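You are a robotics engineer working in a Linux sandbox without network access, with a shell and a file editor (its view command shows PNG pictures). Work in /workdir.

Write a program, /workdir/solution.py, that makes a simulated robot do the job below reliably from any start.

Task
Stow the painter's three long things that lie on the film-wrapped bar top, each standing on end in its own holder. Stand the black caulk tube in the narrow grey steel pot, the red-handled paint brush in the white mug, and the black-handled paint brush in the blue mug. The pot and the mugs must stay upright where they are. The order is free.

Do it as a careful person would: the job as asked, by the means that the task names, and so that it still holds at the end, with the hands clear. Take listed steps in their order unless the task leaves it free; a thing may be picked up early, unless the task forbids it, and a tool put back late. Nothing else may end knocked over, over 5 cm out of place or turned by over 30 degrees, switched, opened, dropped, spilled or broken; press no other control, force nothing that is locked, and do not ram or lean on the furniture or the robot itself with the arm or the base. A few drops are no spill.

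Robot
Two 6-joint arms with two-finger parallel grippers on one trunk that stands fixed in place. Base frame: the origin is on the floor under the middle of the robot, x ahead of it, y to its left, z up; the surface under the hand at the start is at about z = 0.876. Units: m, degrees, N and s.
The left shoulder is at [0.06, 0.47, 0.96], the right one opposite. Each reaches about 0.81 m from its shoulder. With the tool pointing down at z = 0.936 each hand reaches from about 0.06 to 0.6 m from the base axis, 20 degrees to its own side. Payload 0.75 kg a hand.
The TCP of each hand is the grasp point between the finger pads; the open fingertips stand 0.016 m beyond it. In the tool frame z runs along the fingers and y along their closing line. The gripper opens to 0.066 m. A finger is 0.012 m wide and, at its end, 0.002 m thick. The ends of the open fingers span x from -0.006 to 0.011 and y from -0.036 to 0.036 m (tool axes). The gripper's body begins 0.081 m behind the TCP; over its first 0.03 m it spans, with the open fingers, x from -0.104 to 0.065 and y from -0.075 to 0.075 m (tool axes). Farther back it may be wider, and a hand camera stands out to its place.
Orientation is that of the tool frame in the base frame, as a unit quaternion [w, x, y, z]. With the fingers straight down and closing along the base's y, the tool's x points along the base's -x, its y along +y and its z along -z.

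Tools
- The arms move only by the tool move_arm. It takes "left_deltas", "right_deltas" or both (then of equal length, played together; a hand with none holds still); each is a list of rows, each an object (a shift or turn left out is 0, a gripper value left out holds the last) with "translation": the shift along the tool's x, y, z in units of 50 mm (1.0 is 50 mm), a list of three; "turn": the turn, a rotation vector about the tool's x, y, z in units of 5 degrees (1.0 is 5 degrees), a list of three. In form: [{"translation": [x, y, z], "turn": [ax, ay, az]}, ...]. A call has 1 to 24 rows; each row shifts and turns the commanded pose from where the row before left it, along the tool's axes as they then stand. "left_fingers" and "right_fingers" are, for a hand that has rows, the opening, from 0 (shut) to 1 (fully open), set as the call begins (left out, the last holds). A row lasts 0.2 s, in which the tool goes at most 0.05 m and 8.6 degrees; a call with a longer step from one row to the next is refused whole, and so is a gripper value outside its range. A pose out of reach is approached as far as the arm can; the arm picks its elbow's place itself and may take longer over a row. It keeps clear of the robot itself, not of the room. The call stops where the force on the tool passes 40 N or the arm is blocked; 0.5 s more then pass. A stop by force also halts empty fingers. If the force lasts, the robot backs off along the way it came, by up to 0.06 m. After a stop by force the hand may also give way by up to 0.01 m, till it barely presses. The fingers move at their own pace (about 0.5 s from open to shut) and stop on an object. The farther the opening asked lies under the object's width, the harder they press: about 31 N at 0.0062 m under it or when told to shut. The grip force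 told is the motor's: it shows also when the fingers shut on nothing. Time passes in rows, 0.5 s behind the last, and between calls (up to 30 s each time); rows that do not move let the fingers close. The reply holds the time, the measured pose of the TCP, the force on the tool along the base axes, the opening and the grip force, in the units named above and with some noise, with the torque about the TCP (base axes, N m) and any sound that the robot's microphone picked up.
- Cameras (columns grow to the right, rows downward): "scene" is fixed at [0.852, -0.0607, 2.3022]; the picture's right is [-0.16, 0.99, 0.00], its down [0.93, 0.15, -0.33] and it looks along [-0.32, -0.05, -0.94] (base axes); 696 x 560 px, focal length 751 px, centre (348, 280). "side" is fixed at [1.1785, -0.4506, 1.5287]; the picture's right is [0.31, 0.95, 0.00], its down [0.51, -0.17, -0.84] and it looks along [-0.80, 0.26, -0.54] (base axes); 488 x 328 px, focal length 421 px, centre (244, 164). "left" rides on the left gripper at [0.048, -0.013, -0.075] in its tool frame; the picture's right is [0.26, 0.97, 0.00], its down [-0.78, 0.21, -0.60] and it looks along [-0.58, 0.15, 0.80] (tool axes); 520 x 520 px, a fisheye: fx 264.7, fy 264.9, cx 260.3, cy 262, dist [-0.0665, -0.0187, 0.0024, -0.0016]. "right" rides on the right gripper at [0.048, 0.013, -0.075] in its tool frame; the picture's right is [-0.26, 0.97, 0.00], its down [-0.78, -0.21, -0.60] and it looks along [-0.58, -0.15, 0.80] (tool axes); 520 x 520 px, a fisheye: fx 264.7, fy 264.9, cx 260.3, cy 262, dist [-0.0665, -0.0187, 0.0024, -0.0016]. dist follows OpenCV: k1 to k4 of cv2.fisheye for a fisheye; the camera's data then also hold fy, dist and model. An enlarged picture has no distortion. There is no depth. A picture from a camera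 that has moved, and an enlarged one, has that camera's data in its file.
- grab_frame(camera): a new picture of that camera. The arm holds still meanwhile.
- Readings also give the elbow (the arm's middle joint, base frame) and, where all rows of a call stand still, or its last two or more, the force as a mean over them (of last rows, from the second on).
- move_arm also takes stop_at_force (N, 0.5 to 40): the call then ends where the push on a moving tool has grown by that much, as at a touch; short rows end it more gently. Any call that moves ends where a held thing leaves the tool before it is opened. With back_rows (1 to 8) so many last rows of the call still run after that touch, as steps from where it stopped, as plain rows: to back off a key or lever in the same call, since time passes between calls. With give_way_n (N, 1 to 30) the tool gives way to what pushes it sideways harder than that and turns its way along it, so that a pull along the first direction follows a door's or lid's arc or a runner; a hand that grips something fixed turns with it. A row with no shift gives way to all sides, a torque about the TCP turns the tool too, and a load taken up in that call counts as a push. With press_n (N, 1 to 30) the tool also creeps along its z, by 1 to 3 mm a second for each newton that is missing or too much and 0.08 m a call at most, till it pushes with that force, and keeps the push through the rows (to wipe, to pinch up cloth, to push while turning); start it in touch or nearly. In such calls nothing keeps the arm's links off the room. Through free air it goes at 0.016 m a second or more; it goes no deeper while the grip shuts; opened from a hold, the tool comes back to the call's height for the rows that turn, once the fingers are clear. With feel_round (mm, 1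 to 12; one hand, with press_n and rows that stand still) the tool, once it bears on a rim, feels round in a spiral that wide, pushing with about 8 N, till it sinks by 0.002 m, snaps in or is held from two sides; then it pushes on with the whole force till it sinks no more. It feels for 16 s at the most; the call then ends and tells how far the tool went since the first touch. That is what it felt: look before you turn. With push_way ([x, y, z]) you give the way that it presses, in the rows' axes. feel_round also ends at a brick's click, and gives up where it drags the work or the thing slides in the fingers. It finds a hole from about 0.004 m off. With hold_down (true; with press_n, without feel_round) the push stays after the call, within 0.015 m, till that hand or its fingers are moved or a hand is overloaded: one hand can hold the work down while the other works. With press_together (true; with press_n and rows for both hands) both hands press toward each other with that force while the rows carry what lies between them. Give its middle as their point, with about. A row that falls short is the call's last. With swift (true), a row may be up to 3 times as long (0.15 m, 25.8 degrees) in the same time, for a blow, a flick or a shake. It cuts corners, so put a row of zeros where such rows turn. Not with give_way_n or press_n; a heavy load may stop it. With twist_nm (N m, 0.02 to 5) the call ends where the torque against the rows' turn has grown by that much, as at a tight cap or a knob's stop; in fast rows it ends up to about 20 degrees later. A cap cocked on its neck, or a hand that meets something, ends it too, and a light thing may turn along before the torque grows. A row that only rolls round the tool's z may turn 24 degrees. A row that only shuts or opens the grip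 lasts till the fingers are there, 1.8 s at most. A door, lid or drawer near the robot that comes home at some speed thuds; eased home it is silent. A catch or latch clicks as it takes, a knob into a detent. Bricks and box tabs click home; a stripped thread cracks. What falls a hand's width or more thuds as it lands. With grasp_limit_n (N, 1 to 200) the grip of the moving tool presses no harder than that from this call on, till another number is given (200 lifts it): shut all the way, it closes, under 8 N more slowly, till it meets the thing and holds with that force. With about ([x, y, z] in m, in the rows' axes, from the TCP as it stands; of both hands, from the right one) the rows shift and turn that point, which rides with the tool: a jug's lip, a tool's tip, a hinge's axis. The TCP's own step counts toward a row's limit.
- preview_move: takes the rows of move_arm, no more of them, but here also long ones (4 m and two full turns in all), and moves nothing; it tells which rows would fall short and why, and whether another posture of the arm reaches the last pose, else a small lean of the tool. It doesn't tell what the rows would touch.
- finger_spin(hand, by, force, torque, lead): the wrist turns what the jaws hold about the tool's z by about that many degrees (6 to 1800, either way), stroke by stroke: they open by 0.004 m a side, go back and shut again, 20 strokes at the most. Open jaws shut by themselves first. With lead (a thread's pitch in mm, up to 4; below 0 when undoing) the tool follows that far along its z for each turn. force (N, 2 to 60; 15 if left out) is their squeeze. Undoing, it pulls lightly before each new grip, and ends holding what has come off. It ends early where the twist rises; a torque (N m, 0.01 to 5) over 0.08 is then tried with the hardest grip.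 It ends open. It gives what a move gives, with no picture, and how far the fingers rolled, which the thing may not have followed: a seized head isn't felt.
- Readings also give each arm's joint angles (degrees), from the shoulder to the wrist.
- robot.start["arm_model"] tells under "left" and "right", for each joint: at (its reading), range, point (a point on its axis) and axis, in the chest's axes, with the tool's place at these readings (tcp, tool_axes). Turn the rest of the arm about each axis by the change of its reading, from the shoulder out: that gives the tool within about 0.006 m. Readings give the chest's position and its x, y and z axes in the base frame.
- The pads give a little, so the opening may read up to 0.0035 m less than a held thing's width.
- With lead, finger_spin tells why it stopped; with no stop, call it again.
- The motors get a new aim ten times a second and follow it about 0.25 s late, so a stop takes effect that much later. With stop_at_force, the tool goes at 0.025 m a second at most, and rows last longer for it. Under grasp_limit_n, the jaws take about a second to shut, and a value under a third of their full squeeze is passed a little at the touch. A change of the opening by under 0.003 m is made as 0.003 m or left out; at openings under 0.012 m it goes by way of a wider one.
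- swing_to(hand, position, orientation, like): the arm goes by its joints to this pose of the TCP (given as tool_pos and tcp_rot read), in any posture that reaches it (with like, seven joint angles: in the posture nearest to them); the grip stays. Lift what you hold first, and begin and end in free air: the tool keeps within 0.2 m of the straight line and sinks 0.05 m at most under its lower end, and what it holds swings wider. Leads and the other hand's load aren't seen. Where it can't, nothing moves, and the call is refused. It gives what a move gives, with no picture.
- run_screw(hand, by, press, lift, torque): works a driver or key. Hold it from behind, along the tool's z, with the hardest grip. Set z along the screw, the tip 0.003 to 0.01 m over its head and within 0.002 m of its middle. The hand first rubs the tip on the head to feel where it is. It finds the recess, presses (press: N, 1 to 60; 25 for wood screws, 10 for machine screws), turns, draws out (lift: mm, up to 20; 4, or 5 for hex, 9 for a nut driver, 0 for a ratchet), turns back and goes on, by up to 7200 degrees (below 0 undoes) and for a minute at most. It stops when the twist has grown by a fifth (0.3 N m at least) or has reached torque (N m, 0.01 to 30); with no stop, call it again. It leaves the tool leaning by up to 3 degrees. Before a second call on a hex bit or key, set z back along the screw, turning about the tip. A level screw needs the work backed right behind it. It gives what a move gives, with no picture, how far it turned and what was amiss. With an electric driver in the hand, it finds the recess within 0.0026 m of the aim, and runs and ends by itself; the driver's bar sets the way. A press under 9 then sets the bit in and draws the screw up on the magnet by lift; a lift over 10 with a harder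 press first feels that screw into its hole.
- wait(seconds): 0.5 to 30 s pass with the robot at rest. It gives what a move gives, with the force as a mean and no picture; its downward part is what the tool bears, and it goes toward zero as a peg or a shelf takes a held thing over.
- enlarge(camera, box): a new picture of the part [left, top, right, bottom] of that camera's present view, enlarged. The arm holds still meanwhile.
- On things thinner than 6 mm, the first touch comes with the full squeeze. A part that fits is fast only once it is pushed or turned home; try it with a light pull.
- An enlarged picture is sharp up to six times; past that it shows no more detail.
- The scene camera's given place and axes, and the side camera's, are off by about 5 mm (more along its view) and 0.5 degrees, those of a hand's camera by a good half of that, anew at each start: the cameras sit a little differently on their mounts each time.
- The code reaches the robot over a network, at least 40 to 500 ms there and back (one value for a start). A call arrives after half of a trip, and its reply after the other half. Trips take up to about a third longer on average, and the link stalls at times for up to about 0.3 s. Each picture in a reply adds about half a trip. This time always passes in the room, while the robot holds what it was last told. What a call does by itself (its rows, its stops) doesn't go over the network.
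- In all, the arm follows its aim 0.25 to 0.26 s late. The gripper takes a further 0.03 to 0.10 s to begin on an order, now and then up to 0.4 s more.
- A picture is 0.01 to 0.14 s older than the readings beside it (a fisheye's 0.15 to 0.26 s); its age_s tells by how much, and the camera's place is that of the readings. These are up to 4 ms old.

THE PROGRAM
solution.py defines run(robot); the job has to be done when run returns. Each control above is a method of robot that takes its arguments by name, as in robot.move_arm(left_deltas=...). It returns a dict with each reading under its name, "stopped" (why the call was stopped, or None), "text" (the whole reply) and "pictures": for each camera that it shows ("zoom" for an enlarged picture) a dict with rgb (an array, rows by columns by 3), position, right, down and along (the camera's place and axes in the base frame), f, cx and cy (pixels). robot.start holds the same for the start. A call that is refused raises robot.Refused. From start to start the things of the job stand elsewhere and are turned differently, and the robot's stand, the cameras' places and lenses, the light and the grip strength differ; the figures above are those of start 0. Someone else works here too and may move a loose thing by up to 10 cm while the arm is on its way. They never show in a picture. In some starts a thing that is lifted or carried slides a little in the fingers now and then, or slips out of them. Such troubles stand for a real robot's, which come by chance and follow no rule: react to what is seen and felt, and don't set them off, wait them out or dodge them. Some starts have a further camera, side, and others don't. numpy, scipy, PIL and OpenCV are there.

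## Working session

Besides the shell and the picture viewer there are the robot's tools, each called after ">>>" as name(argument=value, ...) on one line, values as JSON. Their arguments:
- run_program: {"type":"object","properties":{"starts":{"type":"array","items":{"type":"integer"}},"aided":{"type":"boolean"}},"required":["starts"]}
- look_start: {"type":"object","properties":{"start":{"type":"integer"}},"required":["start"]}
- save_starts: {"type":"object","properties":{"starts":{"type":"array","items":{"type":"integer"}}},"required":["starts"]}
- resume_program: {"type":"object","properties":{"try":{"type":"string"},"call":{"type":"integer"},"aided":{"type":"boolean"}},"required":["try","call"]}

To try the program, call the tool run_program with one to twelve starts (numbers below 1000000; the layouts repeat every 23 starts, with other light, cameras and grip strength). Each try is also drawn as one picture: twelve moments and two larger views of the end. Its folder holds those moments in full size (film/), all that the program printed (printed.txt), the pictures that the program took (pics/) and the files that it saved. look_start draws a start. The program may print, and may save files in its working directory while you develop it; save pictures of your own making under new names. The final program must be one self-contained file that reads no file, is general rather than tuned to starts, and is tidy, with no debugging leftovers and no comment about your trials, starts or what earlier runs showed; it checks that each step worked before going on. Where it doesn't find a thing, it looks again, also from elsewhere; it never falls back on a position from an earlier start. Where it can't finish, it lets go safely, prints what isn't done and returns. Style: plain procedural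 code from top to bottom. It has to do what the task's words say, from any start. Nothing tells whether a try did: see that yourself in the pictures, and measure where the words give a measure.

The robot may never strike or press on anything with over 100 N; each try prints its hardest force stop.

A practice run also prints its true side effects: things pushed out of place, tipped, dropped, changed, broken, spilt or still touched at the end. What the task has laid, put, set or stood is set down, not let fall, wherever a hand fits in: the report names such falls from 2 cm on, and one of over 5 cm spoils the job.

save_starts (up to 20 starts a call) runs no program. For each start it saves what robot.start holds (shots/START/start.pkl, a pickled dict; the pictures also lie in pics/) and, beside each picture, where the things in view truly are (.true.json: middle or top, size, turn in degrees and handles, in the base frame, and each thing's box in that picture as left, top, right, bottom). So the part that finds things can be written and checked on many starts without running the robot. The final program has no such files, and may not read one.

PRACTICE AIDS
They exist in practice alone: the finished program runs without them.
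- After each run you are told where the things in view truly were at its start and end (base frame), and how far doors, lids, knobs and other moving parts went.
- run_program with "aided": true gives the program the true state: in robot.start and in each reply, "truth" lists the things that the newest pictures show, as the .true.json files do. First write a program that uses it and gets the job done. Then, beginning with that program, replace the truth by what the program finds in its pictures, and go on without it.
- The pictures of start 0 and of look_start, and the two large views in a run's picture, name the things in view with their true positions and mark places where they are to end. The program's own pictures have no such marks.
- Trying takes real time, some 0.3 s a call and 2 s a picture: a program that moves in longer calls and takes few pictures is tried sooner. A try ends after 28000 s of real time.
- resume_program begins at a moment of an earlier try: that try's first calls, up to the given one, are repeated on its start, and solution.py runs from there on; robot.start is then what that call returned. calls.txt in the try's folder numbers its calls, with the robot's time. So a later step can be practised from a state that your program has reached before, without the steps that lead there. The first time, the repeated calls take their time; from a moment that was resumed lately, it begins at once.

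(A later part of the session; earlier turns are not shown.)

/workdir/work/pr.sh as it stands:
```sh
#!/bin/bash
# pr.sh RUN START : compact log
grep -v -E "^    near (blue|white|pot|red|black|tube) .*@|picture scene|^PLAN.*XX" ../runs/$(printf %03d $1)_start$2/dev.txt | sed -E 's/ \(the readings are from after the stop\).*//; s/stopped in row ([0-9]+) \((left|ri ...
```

```bash
cd /workdir/work; sed -n 760,1080p main.py
```

```text
        cost, _, grip, face = option(hand, grip_for(kind, np.radians(tilt)), ((tilt - 15) / 20) ** 2)
        if np.isfinite(cost):
            cost += min(best_seat(job, hand, kind, grip)[0], DETOUR)
        options.append((cost, hand, grip, face))
    if not upright(pose) and min(cost for cost, *_ in options) > DETOUR:
        for hand, tilt, at, way in itertools.product(SIDE, np.radians(TILTS), SPARE_AT[kind], (0, np.pi)):
            grip = shift(at * EZ) @ turn(way * EX) @ shift(-GRIP_AT[kind] * EZ) @ grip_for(kind, tilt)
            options.append(option(hand, grip, DETOUR + 20 * abs(at - GRIP_AT[kind])))
    return min(options, key=lambda option: option[0])


def free_spots(job, hand, kind):
    """Lying poses for a thing that are clear of the others and within the part of the bar known to be there."""
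    known = cv2.convexHull(np.array(job.ground, np.float32))
    cylinders, balls = obstacles(job, hand, [kind]), load_balls(kind, np.eye(4))
    spots = np.array([posed(kind, np.array([x, y, level(kind, False)]), heading(a)) for x in np.arange(0.33, 0.7, 0.04)
                      for y in np.arange(-0.48, 0.5, 0.04) for a in np.radians(np.arange(0, 360, 30))])
    spots = spots[clearance(carried(spots, balls), balls[:, 3], cylinders) > 0.015]
    return [spot for spot in spots if all(cv2.pointPolygonTest(known, end[:2].tolist(), True) > 0.01
                                          for end in place(spot, np.outer([0, 0.21], EZ)))]


def route(job, hand, goal):
    """Tool poses along a smooth curve of the joints that keeps clear of everything."""
    start, end = joint_angles(job, hand), inverse(hand, goal)
    cylinders, rng = obstacles(job, hand, [job.held]), np.random.default_rng(0)
    load = load_balls(job.held, job.grip) if job.held else None
    _, gaps, rooms = hazard(job, hand, np.array([start, end]), cylinders, load)
    least_gap, least_room = min(0.02, gaps.min() - 0.002), min(0, rooms[0])

    def curves(bends, count):
        t = (1 - np.cos(np.linspace(0, np.pi, count)[:, None])) / 2
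        detour = sum(4 * t ** (k + 1) * (1 - t) ** (3 - k) * bends[:, None, k] for k in range(3))
        return start + t * (end - start) + detour

    def costs(bends):
        q = curves(bends, 30)
        tips = forward(hand, q)[0][..., :3, 3]
        cost, gap, _ = hazard(job, hand, q, cylinders, load)
        cost = cost.mean(-1) + 0.3 * cost[:, 6:-6].max(-1) + 300 * (least_gap - gap.min(-1)).clip(0)
        cost += 1.2 * (np.diff(q, axis=1) ** 2).sum((1, 2)) + 2 * np.linalg.norm(np.diff(tips, axis=1), axis=-1).sum(-1)
        if load is not None:
            cost += (((tips[:, [0, -1], 0].min() - 0.02 - tips[..., 0]).clip(0) / 0.05) ** 2).mean(-1)
        return cost

    for width in (0.5, 1, 1.5):
        elite, spread = np.zeros((1, 3, 6)), width * np.tile([0.6, 0.6, 0.8, 1.0, 0.8, 1.0], (3, 1))
        for _ in range(10):
            bends = np.vstack([elite, elite.mean(0) + spread * rng.standard_normal((160, 3, 6))])
            elite = bends[np.argsort(costs(bends))[:16]]
            spread = 0.4 * spread + 0.6 * elite.std(0)
        q = curves(elite[:1], 300)[0]
        _, gap, room = hazard(job, hand, q, cylinders, load)
        if gap.min() > least_gap - 0.003 and room.min() > least_room - 0.03:
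            return forward(hand, q)[0]
    raise Setback('no clear way for the %s arm' % hand)


# ---------------------------------------------------------------- moving

def follow(job, hand, poses, pace):
    """Move along poses that begin where the tool stands. Tells whether it went the whole way."""
    steps = [difference(a, b) for a, b in zip(poses, poses[1:])]
    effort = np.cumsum([0] + [max(np.linalg.norm(d) / 0.025, np.linalg.norm(w) / 0.1) for d, w in steps]) / pace
    marks = np.searchsorted(effort, np.linspace(0, effort[-1], int(effort[-1]) + 2))
    steps = [difference(poses[a], poses[b]) for a, b in zip(marks, marks[1:])]
    rows = [{'translation': (d / 0.05).tolist(), 'turn': (np.degrees(w) / 5).tolist()} for d, w in steps] + [STILL]
    for first in range(0, len(rows), 24):
        job.now = job.robot.move_arm(**{hand + '_deltas': rows[first:first + 24]})
        if job.held and job.now[hand + '_width'] < 0.006:
            kind, job.held = job.held, None
            job.poses[kind] = held_pose(job, hand)
            job.missing.add(kind)
            raise Setback('the %s slipped out of the fingers' % NAME[kind])
        if job.now['stopped']:
            return False
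    return True


def move(job, hand, goal, pace):
    """Move straight to goal."""
    start = tool_pose(job, hand)
    d, w = difference(start, goal)
    return follow(job, hand, [start @ shift(t * d) @ turn(t * w) for t in np.linspace(0, 1, 80)], pace)


def settle(job, hand, goal, tolerance, pace=0.5):
    """Move straight to goal, and go on adding what the soft, sticking joints fall short by. Returns the rest."""
    added = np.zeros(3)
    for count in range(8):
        tool = tool_pose(job, hand)
        miss = (goal - tool)[:3, 3]
        added += miss * (count > 0)
        close = np.linalg.norm(miss * [1, 1, 0.5]) < tolerance
        if close and np.linalg.norm(difference(tool, goal)[1]) < 8 * tolerance or np.linalg.norm(added) > 0.045:
            break
        move(job, hand, goal, pace)
    return np.linalg.norm(miss)


def lift(job, hand):
    """Raise a held thing that is close to the bar, a little away from its neighbours."""
    tool, load = tool_pose(job, hand), load_balls(job.held, job.grip)
    if (carried(tool, load)[:, 2] - load[:, 3]).min() < TOP + 0.03:
        lifts = np.array([raised(hand, shift(aside * heading(a)) @ tool, 0.06)
                          for aside in (0, 0.015) for a in np.radians(np.arange(0, 360, 45))])
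        costs = hazard(job, hand, inverse(hand, lifts), obstacles(job, hand, [job.held]), load)[0]
        settle(job, hand, lifts[costs.argmin()], 0.006, pace=0.4)


def travel(job, hand, goal):
    """Go to goal by a clear way, and more slowly each time the arm is stopped."""
    for pace in (1, 0.6, 0.4, 0.3):
        if job.held:
            lift(job, hand)
        if follow(job, hand, route(job, hand, goal), pace):
            break
    if np.linalg.norm(difference(tool_pose(job, hand), goal)[0]) > 0.06 or settle(job, hand, goal, 0.006) > 0.025:
        raise Setback('the %s hand did not get where it should' % hand)


def creep(job, hand, goal, tolerance, tip=np.zeros(3), way=-1):
    """Go down (or up) to goal in short steps, keeping the tip, a point in the tool frame, plumb with its goal.

    Returns how far short it ends. It stops at a touch from below, and where the hand does not follow at all.
    """
    trail, idle, touch = 0, 0, False
    for _ in range(50):
        tool = tool_pose(job, hand)
        miss = place(goal, tip) - place(tool, tip)
        aside, short = np.linalg.norm(miss[:2]), way * miss[2]
        if aside < tolerance and short < 0.002 + min(trail, 0.03) / 5 or touch or trail > 0.06 or idle > 11:
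            break
        step = np.clip(short + 0.002, 0, 4 * tolerance) * (aside < 1.5 * tolerance)
        move(job, hand, shift(way * (step - short) * EZ) @ goal, 0.25)
        gone = way * (tool_pose(job, hand) - tool)[2, 3]
        trail, idle = max(trail + step - gone, 0), 0 if step else idle + 1
        touch = way < 0 and job.now[hand + '_force'][2] > TOUCH and gone < 0.002 + step / 2
    return short


def ease(job, hand, limit):
    """Raise the aim till the hand presses down with no more than limit, but not so far that it lifts."""
    height = tool_pose(job, hand)[2, 3]
    for _ in range(6):
        force = job.now[hand + '_force'][2]
        if force < limit or tool_pose(job, hand)[2, 3] > height + 0.001:
            break
        move(job, hand, shift(max((force - limit) / 2500, 0.003) * EZ) @ tool_pose(job, hand), 0.25)


def set_fingers(job, hand, opening):
    for _ in range(3):
        job.now = job.robot.move_arm(**{hand + '_deltas': [STILL] * 4, hand + '_fingers': opening})
        if not job.now['stopped']:
            break


def let_go(job, hand):
    """Open the fingers and draw them straight back, as far as the arm's joints allow."""
    job.held = None
    set_fingers(job, hand, 1)
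    goals = np.array([tool_pose(job, hand) @ shift(-back * EZ) for back in np.linspace(BACK_OFF, 0.05, 7)])
    settle(job, hand, goals[np.argmax(slack(inverse(hand, goals)).min(-1).clip(max=0))], 0.008, pace=0.4)


def park(job, hand):
    """Bring an empty hand back over the robot's own platform, out of the cameras' way."""
    if tool_pose(job, hand)[2, 3] < TOP + 0.07:
        let_go(job, hand)
    elif job.now[hand + '_width'] < 0.06:
        set_fingers(job, hand, 1)
    goal = frame(spin(EZ, SIDE[hand]) @ np.diag([-1, 1, -1]), (0.14, -0.2 * SIDE[hand], 1.1))
    if np.linalg.norm(difference(tool_pose(job, hand), goal)[0]) > 0.03:
        travel(job, hand, goal)


# ---------------------------------------------------------------- looking

def grab(job, camera):
    return prepare(job.robot.grab_frame(camera=camera)['pictures'][camera], job.gains.get(camera, 1))


def without_gripper(job, hand, view):
    finger = FINGER + job.now[hand + '_width'] / 2 * EY
    for corners in (finger, finger * [1, -1, 1], RAIL):
        view = hiding(view, place(tool_pose(job, hand), corners), 3)
    return view


def colour_gains(job, camera):
    """The gains that take out a camera's colour cast, judged at the start by the grey gripper or the bar's wood."""
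    view = prepare(job.robot.start['pictures'][camera])
    if camera in SIDE:
        rgb = view['rgb'][without_gripper(job, camera, view)['clear'] < view['clear']]
        colour, tint = rgb[rgb.mean(-1) < np.percentile(rgb.mean(-1), 60)].mean(0), GRIPPER_TINT
    else:
        bar = np.array([[[x, y, TOP] for x in np.arange(0.35, 0.62, 0.01) for y in np.arange(-0.3, 0.35, 0.01)]])
        colour, tint = np.median(sample(view['rgb'].astype(np.float32), project(view, bar))[0], 0), WOOD_TINT
    return tint * (colour.mean() / colour)


def hand_view(job, hand):
    """A picture from the hand's camera, less what the gripper itself covers."""
    return without_gripper(job, hand, grab(job, hand))


def close_view(job, hand, view, point, radius):
    """An enlarged part of the hand camera's view: what lies within radius of point."""
    half = radius * view['f'] / np.linalg.norm(point - view['position'])
    middle = np.clip(project(view, point), half, len(view['rgb']) - half)
    box = np.concatenate([middle - half, middle + half]).astype(int).tolist()
    picture = job.robot.enlarge(camera=hand, box=box)['pictures']['zoom']
    return without_gripper(job, hand, prepare(picture, job.gains[hand]))


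def fixed_view(job, camera):
    """A picture from a fixed camera, less what the arms cover."""
    view = grab(job, camera)
    if camera == 'scene':
        view['position'] = view['position'] + job.offset
    cube = np.array(list(itertools.product((-0.8, 0.8), repeat=3)))
    for a, b, radius in links(job, 'left') + links(job, 'right'):
        view = hiding(view, np.vstack([a + radius * cube, b + radius * cube]))
    return view


def search_near(view, kind, pose, half, leeway):
    """Look for a thing within half of where it was."""
    if kind in BORE:
        return find_upright(view, kind, [key_point(kind, pose)], half, leeway)
    if upright(pose):
        steps = np.linspace(-half, half, int(half / 0.005) + 1)
        guesses = [shift([x, y, z]) @ pose for x in steps for y in steps for z in (-leeway, 0, leeway)]
        return best_fit([view], kind, guesses, (0.01, 0.01, leeway, 4 * leeway, 4 * leeway, 0))
    angles = np.arctan2(pose[1, 2], pose[0, 2]) + np.radians(np.arange(-12, 13, 4))
    return find_lying(view, kind, key_point(kind, pose), (half, half), angles, leeway)


def search_bar(view, kind, standing=False):
    """Look for a thing anywhere on the bar."""
    if kind in BORE or standing:
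        centres = [np.array([x, y, level(kind, True)])
                   for x in np.arange(0.3, 0.8, 0.14) for y in np.arange(-0.63, 0.64, 0.14)]
        return find_upright(view, kind, centres, 0.07, 0.003)
    centre = np.array([0.52, 0, level(kind, False)])
    return find_lying(view, kind, centre, (0.28, 0.68), np.radians(np.arange(0, 360, 4)), 0.003)


def at_home(job, kind, pose):
    """Whether a thing at pose is upright and in or over its holder."""
    return (HOME.get(kind) in job.poses and upright(pose)
            and np.hypot(*(pose - job.poses[HOME[kind]])[:2, 3]) < RADIUS[HOME[kind]] + 0.015)


def taken(job, kind, pose):
    """Whether this is a holder at a place where another one is known to stand."""
    return kind in BORE and any(np.hypot(*(pose - job.poses[other])[:2, 3]) < 0.06
                                for other in set(BORE) - job.missing)


def survey(job, view, kinds=KINDS):
    """Bring the places of these things up to date, and note which are missing. Tells whether one has moved."""
    def note(kind, pose):
        job.poses[kind] = with_handle(view, kind, pose) if kind in ('blue', 'white') else pose
        job.missing.discard(kind)
        job.ground += [point[:2] for point in place(pose, np.outer([0, 0.21 * (kind in HOME)], EZ))]
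        return hiding_thing(view, kind, pose)

    before = dict(job.poses)
    kinds = [kind for kind in KINDS if kind in kinds and kind != job.held
             and not any(kind in (thing, HOME[thing]) for thing in job.stowed)]
    for kind in set(KINDS) - set(kinds) - job.missing:
        view = hiding_thing(view, kind, job.poses[kind])
    for kind in kinds:
        if kind not in job.missing and trace(view, kind, before[kind], 0.002)['usable'].mean() > 0.65:
            rise = level(kind, upright(before[kind])) - key_point(kind, before[kind])[2]
            score, pose = search_near(view, kind, shift(rise * EZ) @ before[kind], 0.02, 0.003)
            if score > SURE:
                view = note(kind, pose)
            else:
                job.missing.add(kind)
    for kind, standing in [(kind, False) for kind in kinds] + [('tube', True)]:
        if kind in kinds and kind in job.missing:
            score, pose = search_bar(view, kind, standing)
            if score > SURE and not at_home(job, kind, pose) and not taken(job, kind, pose):
                view = note(kind, pose)
    if 'broom' not in job.poses:
        score, pose = find_broom(view)
        if score > SURE:
            job.poses['broom'] = pose
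    return any(np.linalg.norm((before[kind] - job.poses[kind])[:3, 3]) > 0.02 for kind in before)


def find_things(job):
    """Survey the bar with both arms out of the way, and look from elsewhere for whatever is missing."""
    for hand in SIDE:
        park(job, hand)
    view = fixed_view(job, 'scene')
    for kind in list(job.stowed):
        if search_bar(view, kind)[0] > SURE + 0.08:
            job.stowed.remove(kind)
            job.missing |= {kind, HOME[kind]}
    survey(job, view)
    for kind in HOME:
        if kind in job.missing and kind in job.poses and upright(job.poses[kind]):
            look_into(job, kind)
    if job.missing and 'side' in job.robot.start['pictures']:
        survey(job, fixed_view(job, 'side'), job.missing)
    for hand, aside in itertools.product(SIDE, (0.12, 0.32)):
        if job.missing:
            outward = turn(np.radians(-50) * EY) @ frame(np.diag([1, -1, -1]))
            travel(job, hand, shift([0.4, -aside * SIDE[hand], 1.2]) @ outward)
            survey(job, hand_view(job, hand), job.missing)
            park(job, hand)


def find_again(job, hand, kind, spots):
    """Look for a thing about where it was, from one tool pose after the other. Returns the picture and its pose."""
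    for spot in spots:
        settle(job, hand, spot, 0.006)
```

```bash
cd /workdir/work; sed -n 1080,1360p main.py; cat harness.py only_tube.py lg.py
```

```text
        settle(job, hand, spot, 0.006)
        view = hand_view(job, hand)
        rest = hiding_thing(view, job.held, held_pose(job, hand)) if job.held else view
        score, pose = search_near(rest, kind, job.poses[kind], 0.06, 0.012)
        if score > 0.35:
            return view, pose
    job.missing.add(kind)
    survey(job, rest, [kind])
    raise Setback('the %s is not where it was' % NAME[kind])


def correct_scene(job, kind, pose):
    """The hand's camera has found a thing at pose: shift the scene camera's findings part of the way toward it."""
    job.errors[kind] = job.offset + (key_point(kind, pose) - key_point(kind, job.poses[kind])) * [1, 1, 0]
    change = np.clip(sum(job.errors.values()) / (len(job.errors) + 1), -0.015, 0.015) - job.offset
    job.offset = job.offset + change
    job.poses = {other: shift(change) @ job.poses[other] for other in job.poses}


def see_held(job, hand, view):
    """Measure the grip as it is now: the thing may have slid or swung in the fingers. Tells whether it was seen."""
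    kind, tool = job.held, tool_pose(job, hand)
    if kind == 'tube':
        swung = [tool @ inv(grip_for(kind, tilt)) for tilt in np.radians(np.arange(-25, 41))]
        ring, pose = find_ring(view, np.array([pose @ shift(slid * EZ) for pose in swung
                                               for slid in np.arange(-0.06, 0.03, 0.0007)]))
        close = close_view(job, hand, view, pose[:3, 3], 0.07)
        foot, pose = find_foot(close, pose)
        _, pose = best_fit([view, close], kind, [pose], (0.003, 0.003, 0.003, 0.02, 0.02, 0), FINE[1:] * 2)
        seen = min(ring, foot) > 0.4
    else:
        guesses = [tool @ inv(grip_for(kind, tilt)) @ shift(slid * EZ) for tilt in np.radians(np.arange(-25, 36, 5))
                   for slid in np.arange(-0.03, 0.035, 0.01)]
        score, pose = best_fit([view], kind, guesses, (0.004, 0.003, 0.008, 0.03, 0.08, 0.05), judge=edge_match)
        seen = score > 0.45
    if seen:
        job.poses[kind], job.grip = pose, inv(pose) @ tool
    return seen


def in_place(view, kind, pose, stretch, tolerance):
    """Whether the edges along this stretch of a thing lie where the pose puts them."""
    edge = trace(view, kind, pose, 0.004)
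    part = (edge['points'][:, 2] > stretch[0]) & (edge['points'][:, 2] < stretch[1]) & (edge['strength'] > 0.5)
    return part.sum() > 4 and np.median(np.abs(edge['offset'] / edge['scale'])[part]) < tolerance


def sighted(job, hand):
    """Where the hand's camera should now see the holder that it sighted last.

    A holder seems to lean by as much as the hand's attitude is off its reading, and so seems to drift as it moves.
    """
    pose, wrist = job.sight
    return shift(np.cross(wrist_point(job, hand) - wrist, np.cross(EZ, pose[:3, 2]))) @ pose


def holder_view(job, hand, view, pose):
    """An enlarged picture of the held thing's holder at pose: all of it, and less what that thing covers."""
    holder = HOME[job.held]
    close = close_view(job, hand, view, key_point(holder, pose) - 0.015 * EZ, RADIUS[holder] + 0.03)
    return close, hiding_thing(close, job.held, held_pose(job, hand))


def see_standing(job, hand, kind, pose):
    """Look whether a thing stands in its holder, which is about at pose. If so, note it as stowed."""
    holder, view = HOME[kind], hand_view(job, hand)
    _, pose = search_near(hiding_thing(view, kind, job.poses[kind]), holder, pose, 0.025, 0.012)
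    score, thing = find_standing(view, kind, pose, unit(view['position'] - pose[:3, 3]) @ pose[:3, :3])
    seat = inv(pose) @ thing
    if score > 0.4 and seat[2, 3] < 0.025 and seat[2, 2] > np.cos(np.radians(40)):
        job.poses[kind] = shift(job.poses[holder][:3, 3]) @ seat
        job.missing -= {kind, holder}
        job.stowed.append(kind)


def look_into(job, kind):
    """Look with a hand's camera, from up to two sides, whether a thing that went missing stands in its holder."""
    holder, grip = job.poses[HOME[kind]], grip_for(kind, np.radians(15))
    job.poses[kind] = shift(holder[:3, 3]) @ seat_for(kind, 0, 0)
    spots = np.array([job.poses[kind] @ turn(a * EZ) @ grip @ shift(-0.13 * EZ)
                      for a in np.radians(np.arange(0, 360, 10))])
    for _ in range(2):
        costs = {hand: hazard(job, hand, inverse(hand, spots), obstacles(job, hand))[0] for hand in SIDE}
        hand = min(SIDE, key=lambda hand: costs[hand].min())
        if kind in job.missing and costs[hand].min() < 3:
            spot = spots[costs[hand].argmin()]
            travel(job, hand, spot)
            see_standing(job, hand, kind, holder)
            park(job, hand)
            spots = spots[spots[:, :3, 2] @ spot[:3, 2] < 0.7]


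# ---------------------------------------------------------------- the steps

def tip_over(job, hand, kind):
    """Roll a brush that stands on its edge so far that it falls flat when the fingers open."""
    tool = tool_pose(job, hand)
    below = tool[:3, 3] * [1, 1, 0] + TOP * EZ
    goals = np.array([shift(0.008 * EZ) @ turn(roll * job.poses[kind][:3, 2], below) @ tool for roll in (-0.6, 0.6)])
    costs = hazard(job, hand, inverse(hand, goals), obstacles(job, hand, [kind]))[0]
    move(job, hand, goals[costs.argmin()], 0.5)
    let_go(job, hand)


def pick(job, hand, kind, grip, face):
    """Take a thing from the bar."""
    spot = approach(hand, facing(kind, job.poses[kind], face), grip, LOOK)
    travel(job, hand, spot)
    if survey(job, fixed_view(job, 'scene')):
        raise Setback('something on the bar was moved')
    pose = facing(kind, find_again(job, hand, kind, [spot])[1], face)
    for distance in (0.07, 0.05) if upright(pose) else (0.06, 0.032):
        settle(job, hand, approach(hand, pose, grip, distance), 0.003)
        view = hand_view(job, hand)
        _, seen = search_near(view, kind, pose, 0.015, 0.012)
        if edge_match(view, kind, seen) < 0.3 or np.linalg.norm(key_point(kind, seen) - key_point(kind, pose)) > 0.014:
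            raise Setback('the %s is not where it was' % NAME[kind])
        pose = facing(kind, seen, face)
    correct_scene(job, kind, pose)
    if slack(inverse(hand, pose @ grip)).min() < -0.07:
        raise Setback('the %s hand does not reach the %s' % (hand, NAME[kind]))
    if upright(pose):
        short = [settle(job, hand, approach(hand, pose, grip, distance), 0.003, 0.3) for distance in (0.025, 0)][-1]
    else:
        # A flat brush needs the fingertips right down on the film.
        deeper = 0.008 * (kind != 'tube')
        short = creep(job, hand, shift(-deeper * EZ) @ pose @ grip, 0.002) - deeper
        ease(job, hand, 10)
    if short > 0.01:
        raise Setback('the fingers do not get round the %s' % NAME[kind])
    set_fingers(job, hand, 0)
    width = job.now[hand + '_width']
    if kind != 'tube' and 0.008 < width < 0.018:
        tip_over(job, hand, kind)
        raise Setback('the %s stood on its edge' % NAME[kind])
    half = RADIUS[kind] if kind == 'tube' else np.interp(grip[2, 3], HANDLE[:, 2], HANDLE[:, 1])
    if abs(width - 2 * half + 0.001) > 0.007:
        raise Setback('the fingers missed the %s' % NAME[kind])
    job.held, job.grip = kind, grip


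def carry(job, hand):
    """Bring the held thing upright over its holder, and sight that holder. Returns the seat."""
    kind, holder, grip = job.held, HOME[job.held], job.grip
    lift(job, hand)
    job.poses[kind] = held_pose(job, hand)
    survey(job, fixed_view(job, 'scene'))
    cost, seat = best_seat(job, hand, kind, grip)
    if not np.isfinite(cost):
        raise Setback('the %s hand does not reach the %s' % (hand, NAME[holder]))
    over = shift(job.poses[holder][:3, 3] + (LENGTH[holder] + HOVER) * EZ) @ seat @ grip @ peek(hand, kind)
    travel(job, hand, over)
    if not see_held(job, hand, hand_view(job, hand)):
        raise Setback('the %s is not seen where the fingers should hold it' % NAME[kind])
    slid, swung = map(np.linalg.norm, difference(grip, job.grip))
    if slid > 0.012 or swung > np.radians(6):
        raise Setback('the %s moved in the fingers' % NAME[kind])
    if survey(job, fixed_view(job, 'scene')):
        raise Setback('something on the bar was moved')
    view, pose = find_again(job, hand, holder, [over @ shift(aside * SIDE[hand] * EY) for aside in (0, 0.03, 0.06)])
    error = (key_point(holder, pose) - key_point(holder, job.poses[holder])) * [1, 1, 0]
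    if np.linalg.norm(error) > 0.012:
        settle(job, hand, shift(error) @ over, 0.005)
        view = hand_view(job, hand)
    score, pose = search_near(holder_view(job, hand, view, pose)[1], holder, pose, 0.015, 0.012)
    if score < 0.45:
        raise Setback('the %s is not seen clearly' % NAME[holder])
    job.sight = pose, wrist_point(job, hand)
    return seat


def insert(job, hand, seat):
    """Lower the held thing into its holder till it stands on the bottom, or take it out again."""
    def goal_for(gap):
        pose = sighted(job, hand)
        height = place(inv(pose) @ tool_pose(job, hand), tip)[2] - FLOOR[holder]
        return shift((depth + gap - height) * EZ) @ pose @ shift(height * EZ) @ seat @ job.grip

    kind, holder, tip = job.held, HOME[job.held], inv(job.grip)[:3, 3]
    depth = LENGTH[holder] - FLOOR[holder]
    for gap, tolerance in STAGES[kind]:
        if creep(job, hand, goal_for(gap), tolerance, tip) > 0.01:
            break
        view, pose = hand_view(job, hand), sighted(job, hand)
        close, rest = holder_view(job, hand, view, pose)
        guesses = [pose] + [shift(0.009 * way) @ pose for way in CIRCLE[::2] if gap > 0]
        score, pose = best_fit([rest], holder, guesses, (0.004, 0.004, 0.002, 0.005, 0.005, 0), (0.008, 0.005) + FINE)
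        steady = in_place(view, kind, held_pose(job, hand), (GRIP_AT[kind] - 0.02, 0.2), 0.7 * tolerance)
        if kind == 'tube' and gap > 0:
            steady &= in_place(close, kind, held_pose(job, hand), (-0.001, 0.011), tolerance + 0.0003)
        if score > 0.3 and steady:
            job.sight = pose, wrist_point(job, hand)
        elif gap > 0 or score < 0.2 and gap > -0.04:
            break
    else:
        # Aim well beyond the floor, so that it is the touch that ends the way down.
        if creep(job, hand, goal_for(-depth - 0.035), 0.003, tip) - 0.035 < 0.013:
            return
    creep(job, hand, goal_for(HOVER), 0.003, tip, way=1)
    raise Setback('the %s did not go into the %s' % (NAME[kind], NAME[holder]))


def release(job, hand):
    """Ease the push on a thing that has been set down, and let go of it."""
    job.poses[job.held] = held_pose(job, hand)
    ease(job, hand, 3)
    let_go(job, hand)


def stand(job, hand):
    """Stand the held thing in its holder, and check that it stays there."""
    kind = job.held
    seat = carry(job, hand)
    try:
        insert(job, hand, seat)
        release(job, hand)
    except Setback:
        if job.held:
            raise
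        let_go(job, hand)
    job.missing.add(kind)
    see_standing(job, hand, kind, sighted(job, hand))
    if kind in job.missing:
        raise Setback('the %s is not seen standing in the %s' % (NAME[kind], NAME[HOME[kind]]))


def lay_down(job, hand):
    """Lay the held thing on a free part of the bar, if possible where it can be taken to its holder from."""
    kind, options = job.held, []
    for spot in free_spots(job, hand, kind):
        cost = pick_cost(job, hand, kind, spot, job.grip)
        if np.isfinite(cost):
            options.append((cost, spot))
    options = sorted(options, key=lambda option: option[0])[:40]
    options = [(cost + min(best_grip(job, kind, spot)[0], 99), spot) for cost, spot in options]
    for _, spot in sorted(options, key=lambda option: option[0])[:4]:
        try:
            travel(job, hand, raised(hand, spot @ job.grip, 0.05))
            settle(job, hand, shift(0.025 * EZ) @ spot @ job.grip, 0.004)
            break
        except Setback:
            if not job.held:
                raise
    tool = tool_pose(job, hand)
    creep(job, hand, shift((TOP - tool[2, 3]) * EZ) @ tool, 0.003)
    job.missing.add(kind)
    release(job, hand)


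def run(robot):
    job = SimpleNamespace(robot=robot, now=robot.start, poses={}, missing=set(KINDS), ground=[], errors={},
                          offset=np.zeros(3), tried={kind: [] for kind in HOME}, held=None, grip=None, sight=None,
                          stowed=[])
    job.gains = {camera: colour_gains(job, camera) for camera in ('scene', *SIDE)}
    patience = 0
    for count in range(STEPS + 10):
        try:
            if job.held and patience > 0 and count < STEPS:
                patience -= 1
                stand(job, hand)
            elif job.held:
                lay_down(job, hand)
            else:
                find_things(job)
                left = [kind for kind in HOME if kind not in job.stowed and len(job.tried[kind]) < PICKS
                        and not job.missing & {kind, HOME[kind]}]
                if not left or count >= STEPS:
                    break
                kind = min(left, key=lambda kind: len(job.tried[kind]) // 2)
                cost, hand, grip, face = best_grip(job, kind, job.poses[kind])
                job.tried[kind].append((hand, grip))
                patience = STANDS if cost < DETOUR else 0
                if not np.isfinite(cost):
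                    raise Setback('neither hand can get at the %s' % NAME[kind])
                pick(job, hand, kind, grip, face)
        except (Setback, robot.Refused) as setback:
            print('Setback: %s.' % setback)
    for kind in HOME:
        done = 'Done' if kind in job.stowed else 'NOT done'
        print('%s: the %s in the %s.' % (done, NAME[kind], NAME[HOME[kind]]))


# ======================= development harness
import pickle as _pickle, traceback as _tb
_LOG = []
_DEV = []
_print = print
def print(*a, end='\n'):
    line = ' '.join(map(str, a))
    _DEV.append(line + end)
    if line.startswith(('Setback', 'NOT', 'Traceback')): _print(line)
def _f(x, n=1): return np.array2string(np.round(np.asarray(x, float), n), separator=',', suppress_small=True).replace(' ', '')
def _pp(kind, p): return '%s ax%s' % (_f(key_point(kind, p) * 1000, 0), _f(p[:3, 2], 3))
class _R:
    def __init__(s, r): s.r, s.start, s.Refused, s.n, s.pic = r, {'pictures': {}, **r.start}, r.Refused, 0, 0
    def __getattr__(s, name):
        def f(**kw):
            out = getattr(s.r, name)(**kw); s.n += 1
            _LOG.append(('call', s.n, name, kw, {k: v for k, v in out.items() if k != 'pictures'},
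                         {c: {k: (cv2.imencode('.png', v)[1] if k == 'rgb' else v) for k, v in p.items()} for c, p in out.get('pictures', {}).items()}))
            if name == 'move_arm':
                h = 'left' if 'left_deltas' in kw else 'right'
                extra = {k: v for k, v in kw.items() if 'deltas' not in k}
                if extra or out['stopped'] or 'reach' in out['text'] or _VERBOSE:
                    print('  #%d t%.0f %s rows %d %s pos %s F %s w %.4f %s %s' % (s.n, out['time_s'], h, len(kw[h + '_deltas']), extra, _f(np.array(out[h + '_tool_pos']) * 1000), _f(out[h + '_force'], 0), out[h + '_width'], out['stopped'] or '', [l for l in out['text'].split('\n') if 'reach' in l] or ''))
            elif name == 'grab_frame': print('  #%d picture %s' % (s.n, kw['camera']))
            return out
        return f
_VERBOSE = False
def _wrap(name, show):
    g = globals().get(name)
    if g is None: return
    def f(*a, **k):
        out = g(*a, **k)
        try: show(a, out)
        except Exception as e: print('show', name, repr(e))
        return out
    globals()[name] = f
def _s1(a, o):
    _LOG.append(('fit', a[1], o[0], o[1]))
    if 'dist' in a[0] or a[0]['f'] > 800 or a[4] > 0.01 or o[0] < 0.6 or np.linalg.norm((o[1] - a[2])[:2, 3]) > 0.006: print('    near %s %.2f %s' % (a[1], o[0], _pp(a[1], o[1])))
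_wrap('search_near', _s1)
_QUIET = [0]
_wrap('search_bar', lambda a, o: print('    bar %s %.2f %s' % (a[1], o[0], _pp(a[1], o[1]))))
_wrap('find_broom', lambda a, o: print('    broom %.2f %s' % (o[0], _pp('broom', o[1]))))
def _s2(a, o):
    job, kind = a[0], a[0].held; g = job.grip; p = job.poses[kind]; sc = likeness(a[2], kind, p); _LOG.append(('held', kind, sc, p))
    print('    held %s %s %.2f/%.2f tcp in thing %s tilt %.1f side %.1f foot %s ax %s' % (kind, o, sc, _LAST[-1][0], _f(g[:3, 3] * 1000), np.degrees(np.arcsin(-g[2, 2])), np.degrees(np.arcsin(g[2, 1])), _f(p[:3, 3] * 1000), _f(p[:3, 2], 3)))
_wrap('see_held', _s2)
_LAST = []
_wrap('best_fit', lambda a, o: _LAST.append(o))
def _s5(a, o):
    e = trace(a[0], a[1], a[2], 0.004); near = (e['points'][:, 2] > a[3][0]) & (e['points'][:, 2] < a[3][1]) & (e['strength'] > 0.5)
    print('    in_place', a[3], o, 'n %d median %.2f mm' % (near.sum(), 1000 * np.median(np.abs(e['offset'] / e['scale'])[near]) if near.any() else 0))
_wrap('in_place', _s5)
_wrap('find_ring', lambda a, o: print('    ring %.2f' % o[0], end=''))
_wrap('find_foot', lambda a, o: print('    foot %.2f' % o[0], end=''))
_wrap('ease', lambda a, o: print('    EASE z %.1f Fz %.0f' % (a[0].now[a[1] + '_tool_pos'][2] * 1000, a[0].now[a[1] + '_force'][2])))
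_wrap('creep', lambda a, o: print('    CREEP short %.1f Fz %.0f z %.1f' % (o * 1000, a[0].now[a[1] + '_force'][2], a[0].now[a[1] + '_tool_pos'][2] * 1000)))
_wrap('best_grip', lambda a, o: a[0].held or print('PLAN %s cost %.2f %s tilt %.0f at %.3f way %.0f' % (a[1], o[0], o[1], np.degrees(np.arcsin(-o[2][2, 2])), o[2][2, 3], o[2][1, 1])))
_wrap('correct_scene', lambda a, o: print('    offset', _f(a[0].offset * 1000)))
_HV = []
_wrap('holder_view', lambda a, o: _HV.append(a))
def _s4(a, o):
    if not _HV or a[3][0] < 0: return
    job, hand = _HV[-1][:2]; kind = job.held; sc, o = _LAST[-1]; p = held_pose(job, hand); rel = inv(o) @ p
    _LOG.append(('held', kind, 0, p)); _LOG.append(('fit', HOME[kind], sc, o))
    print('    SIGHT %.2f holder %s moved %s foot in holder %s ax %s' % (sc, _pp(HOME[kind], o), _f((key_point(HOME[kind], o) - key_point(HOME[kind], _HV[-1][3])) * 1000), _f(rel[:3, 3] * 1000), _f(rel[:3, 2], 3)))
_wrap('in_place', _s4)
def _s3(a, o):
    kind = a[1]; _LOG.append(('held', kind, *o)); rel = inv(a[2]) @ o[1]
    print('    STAND', kind, 'thing %.2f foot %s lean %.0f' % (o[0], _f(rel[:3, 3] * 1000), np.degrees(np.arccos(rel[2, 2]))))
_wrap('find_standing', _s3)
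_cg = colour_gains
def colour_gains(job, camera):
    try: return _cg(job, camera)
    except KeyError: return np.ones(3)
_run = run
def run(robot):
    _LOG.append(('call', 0, 'start', {}, {k: v for k, v in robot.start.items() if k != 'pictures'}, {}))
    try: _run(_R(robot))
    except Exception: print(_tb.format_exc())
    finally:
        for e in _LOG[::-1]:
            if e[0] == 'call' and e[4].get('truth'):
                for t in e[4]['truth']:
                    if 'tilt' in t: print('END', t['name'], t['centre'], 'tilt', t['tilt'], t['foot_top_z'])
                break
        _pickle.dump(_LOG, open('log.pkl', 'wb')); open('dev.txt', 'w').write(''.join(_DEV))

_ft = find_things
def find_things(job):
    first = not job.tried['red']
    for k in ('red', 'black'): job.tried[k] = [None] * 99
    if job.stowed: return
    _ft(job)
    if first and int(job.now['time_s'] * 10) % 2 and not job.missing:
        job.tried['tube'].append(best_grip(job, 'tube', job.poses['tube'])[1:3])
_p2 = _print
def _print(line):
    if not line.startswith('NOT done: the') or 'tube' in line: _p2(line)
import pickle,sys,glob
from ov import *
def rundir(n):
    n=str(n)
    if ':' in n:
        a,b=n.split(':'); return f'/workdir/runs/{int(a):03d}_start{b}'
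    return glob.glob(f'/workdir/runs/{int(n):03d}_*')[0]
def read(n):
    """list of dicts: n, cam, view (masked), now, truth, fits"""
    L=pickle.load(open(rundir(n)+'/log.pkl','rb')); out=[]; now={}
    import json,os
    gains={'left':1,'right':1}
    if not os.environ.get('NOWB'):
      try:
        P={}
        for c in ('scene','left','right'):
            j=json.load(open(rundir(n)+f'/pics/000_{c}.json')); P[c]=dict({k:np.array(v) if isinstance(v,list) else v for k,v in j.items()},rgb=cv2.imread(rundir(n)+f'/pics/000_{c}.png')[...,::-1].copy())
        J=SimpleNamespace(robot=SimpleNamespace(start={'pictures':P}),now=L[0][4]); gains={c:colour_gains(J,c) for c in P}
      except Exception as ex: print('no gains',repr(ex))
    for e in L:
        if e[0]=='call':
            now={**now,**e[4]}
            for c,p in e[5].items():
                p=dict(p,rgb=cv2.imdecode(p['rgb'],1))
                out.append(dict(n=e[1],cam=c,pic=p,now=now,truth=e[4].get('truth'),fits=[],gains=gains,src=e[3].get('camera')))
        elif out: out[-1]['fits'].append(e)
    return out
def job_of(e):
    class R:
        def grab_frame(s,camera): return {'pictures':{camera:e['pic']}}
    return SimpleNamespace(robot=R(),now=e['now'],poses={},offset=np.zeros(3),held=None,stowed=[],missing=set(),ground=[],setbacks=0,gains=e['gains'])
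def view_of(e):
    if e['cam']=='zoom': return prepare(e['pic'],e['gains'][e['src']])
    return hand_view(job_of(e),e['cam']) if e['cam'] in SIDE else fixed_view(job_of(e),e['cam'])
if __name__=='__main__':
    E=read(sys.argv[1]); want=[int(a) for a in sys.argv[4:]]
    ims=[];lab=[]
    for e in E:
        if (want and e['n'] not in want) or (not want and e['cam'] in ('scene','side')): continue
        ims.append(overlay(view_of(e),[(f[1],f[3],(0,255,0) if f[0]=='fit' else (255,0,255)) for f in e['fits']],2))
        lab.append(f"{e['n']} "+' '.join(f'{f[1]} {f[2]:.2f}' for f in e['fits']))
    sheet(ims,int(sys.argv[2]),int(sys.argv[3]),'a.png',lab)
```

```bash
cd /workdir/work; ./pr.sh 28 156 | cut -c1-220 | head -90; OMP_NUM_THREADS=1 python3 lg.py 28:156 4 400 22 23 26 27 30 31 53 54
```

```text
    bar blue 0.84 [593.,162.,977.] ax[-0.023,-0.006,1.]
    bar white 0.78 [487.,403.,975.] ax[0.005,-0.018,1.]
    bar pot 0.83 [640.,-294.,975.] ax[-0.003,-0.006,1.]
    bar tube 0.78 [488.,-117.,903.] ax[0.007,-1.,-0.014]
    bar red 0.89 [399.,249.,891.] ax[-0.991,-0.047,0.125]
    bar black 0.67 [398.,172.,891.] ax[-1.,0.015,0.023]
    broom 0.74 [631.,333.,971.] ax[0.654,-0.157,-0.74]
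PLAN tube cost 1.25 right tilt 15 at 0.118 way 1
PLAN tube cost 1.62 right tilt 5 at 0.118 way 1
  #6 picture right
    near tube 0.60 [495.,-115.,901.] ax[0.046,-0.998,-0.039]
  #9 picture right
    near tube 0.65 [496.,-116.,900.] ax[0.047,-0.998,-0.052]
  #11 picture right
    near tube 0.63 [496.,-116.,901.] ax[0.042,-0.998,-0.048]
    offset [4.,0.8,0.]
    CREEP short 0.7 Fz 6 z 902.3
    EASE z 902.3 Fz 6
  #17 t35 right rows 4 {'right_fingers': 0} pos [497.,-114.4,901.8] F [-4.,-3.,4.] w 0.0437  
  #22 picture right
    ring 0.69    foot 0.37    held tube False 0.00/0.19 tcp in thing [1.,0.,118.1] tilt 5.0 side 0.0 foot [480.6,-8.4,962.3] ax [0.042,-0.999,-0.003]
Setback: the caulk tube is not seen where the fingers should hold it.
  #26 picture right
    ring 0.75    foot 0.68    held tube True 0.29/0.31 tcp in thing [22.1,3.8,119.7] tilt 3.3 side 1.3 foot [607.8,-339.1,1022.4] ax [0.011,-0.033,0.999]
Setback: the caulk tube moved in the fingers.
  #30 picture right
    ring 0.81    foot 0.60    held tube True 0.21/0.24 tcp in thing [21.6,4.1,120.9] tilt 3.5 side 1.4 foot [601.2,-343.4,1021.4] ax [0.,-0.004,1.]
  #33 picture right
    near pot 0.64 [650.,-306.,963.] ax[0.055,0.023,0.998]
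  #35 picture right
    near pot 0.67 [651.,-306.,962.] ax[0.031,0.026,0.999]
    CREEP short 3.7 Fz 2 z 1116.8
  #46 picture right
    in_place (0.09799999999999999, 0.2) False n 21 median 1.68 mm
    SIGHT 0.64 holder [649.,-305.,966.] ax[0.032,0.03,0.999] moved [-2.6,0.1,1.3] foot in holder [2.2,-1.2,129.4] ax [0.002,-0.004,1.]
    in_place (-0.001, 0.011) False n 6 median 3.23 mm
    CREEP short 5.3 Fz -10 z 1120.9
Setback: the caulk tube did not go into the steel pot.
  #53 picture right
    ring 0.69    foot 0.30    held tube False 0.04/0.30 tcp in thing [21.6,4.1,120.9] tilt 3.5 side 1.4 foot [651.4,-305.3,999.5] ax [0.044,0.036,0.998]
Setback: the caulk tube is not seen where the fingers should hold it.
  #57 picture right
    ring 0.73    foot 0.61    held tube True 0.51/0.51 tcp in thing [21.8,3.7,123.3] tilt 1.4 side 1.1 foot [584.7,-337.5,1021.4] ax [0.037,-0.022,0.999]
  #60 picture right
    near pot 0.70 [650.,-307.,959.] ax[0.042,0.009,0.999]
  #62 picture right
    near pot 0.72 [648.,-307.,962.] ax[0.048,0.034,0.998]
    CREEP short 0.4 Fz 2 z 1116.5
  #72 picture right
    in_place (0.09799999999999999, 0.2) True n 19 median 1.09 mm
    SIGHT 0.68 holder [647.,-305.,967.] ax[0.042,0.032,0.999] moved [-2.3,0.5,0.5] foot in holder [2.9,-0.7,125.4] ax [0.004,0.001,1.]
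    in_place (-0.001, 0.011) True n 13 median 0.66 mm
    CREEP short 0.2 Fz -0 z 1103.3
  #79 picture right
    in_place (0.09799999999999999, 0.2) False n 19 median 1.15 mm
    SIGHT 0.62 holder [648.,-305.,968.] ax[0.041,0.032,0.999] moved [-0.2,0.1,0.7] foot in holder [0.1,0.3,111.7] ax [-0.006,-0.003,1.]
    in_place (-0.001, 0.011) True n 12 median 0.65 mm
    CREEP short 6.0 Fz -13 z 1125.0
Setback: the caulk tube did not go into the steel pot.
  #87 picture right
    ring 0.73    foot 0.33    held tube False 0.05/0.40 tcp in thing [21.8,3.7,123.3] tilt 1.4 side 1.1 foot [650.2,-302.4,1001.3] ax [0.041,0.032,0.999]
Setback: the caulk tube is not seen where the fingers should hold it.
  #89 t137 right rows 19 {} pos [518.1,-226.8,1083.1] F [-1.,-1.,-0.] w 0.0000 stopped in row 9 (right hand): the held thing left the tool; the commanded pose is now the 
Setback: the caulk tube slipped out of the fingers.
  #90 t139 right rows 4 {'right_fingers': 1} pos [518.2,-226.7,1083.2] F [-1.,0.,-1.] w 0.0657  
    near pot 0.16 [631.,-290.,979.] ax[-0.001,-0.001,1.]
    bar pot 0.82 [701.,-269.,975.] ax[0.004,-0.006,1.]
    bar tube 0.77 [572.,-266.,900.] ax[0.634,-0.773,0.039]
PLAN tube cost 4.32 right tilt -5 at 0.118 way 1
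  #95 picture right
    near tube 0.68 [572.,-263.,896.] ax[0.662,-0.749,-0.007]
  #98 picture right
    near tube 0.67 [573.,-264.,895.] ax[0.659,-0.752,-0.02]
  #100 picture right
    near tube 0.67 [573.,-264.,896.] ax[0.659,-0.752,-0.019]
    offset [2.6,1.6,0.]
    CREEP short -0.5 Fz 4 z 896.1
    EASE z 896.1 Fz 4
  #106 t170 right rows 4 {'right_fingers': 0} pos [571.4,-263.8,895.8] F [14.,7.,4.] w 0.0440  
  #109 t177 right rows 24 {} pos [558.5,-207.1,965.2] F [-6.,-5.,-3.] w 0.0440 STOP r5 40 N
  #113 picture right
    ring 0.67    foot 0.59    held tube True 0.53/0.47 tcp in thing [0.4,5.9,121.9] tilt -6.5 side -0.2 foot [648.4,-306.1,1005.5] ax [0.034,0.,0.999]
  #116 picture right
    near pot 0.74 [709.,-283.,962.] ax[0.032,0.015,0.999]
  #118 picture right
    near pot 0.72 [705.,-284.,968.] ax[0.068,0.038,0.997]
    CREEP short 6.9 Fz 2 z 1126.8
  #125 picture right
    in_place (0.09799999999999999, 0.2) True n 9 median 0.34 mm
    SIGHT 0.49 holder [715.,-286.,974.] ax[0.069,0.038,0.997] moved [9.2,-2.8,0.9] foot in holder [-9.3,3.6,130.2] ax [0.005,0.003,1.]
```

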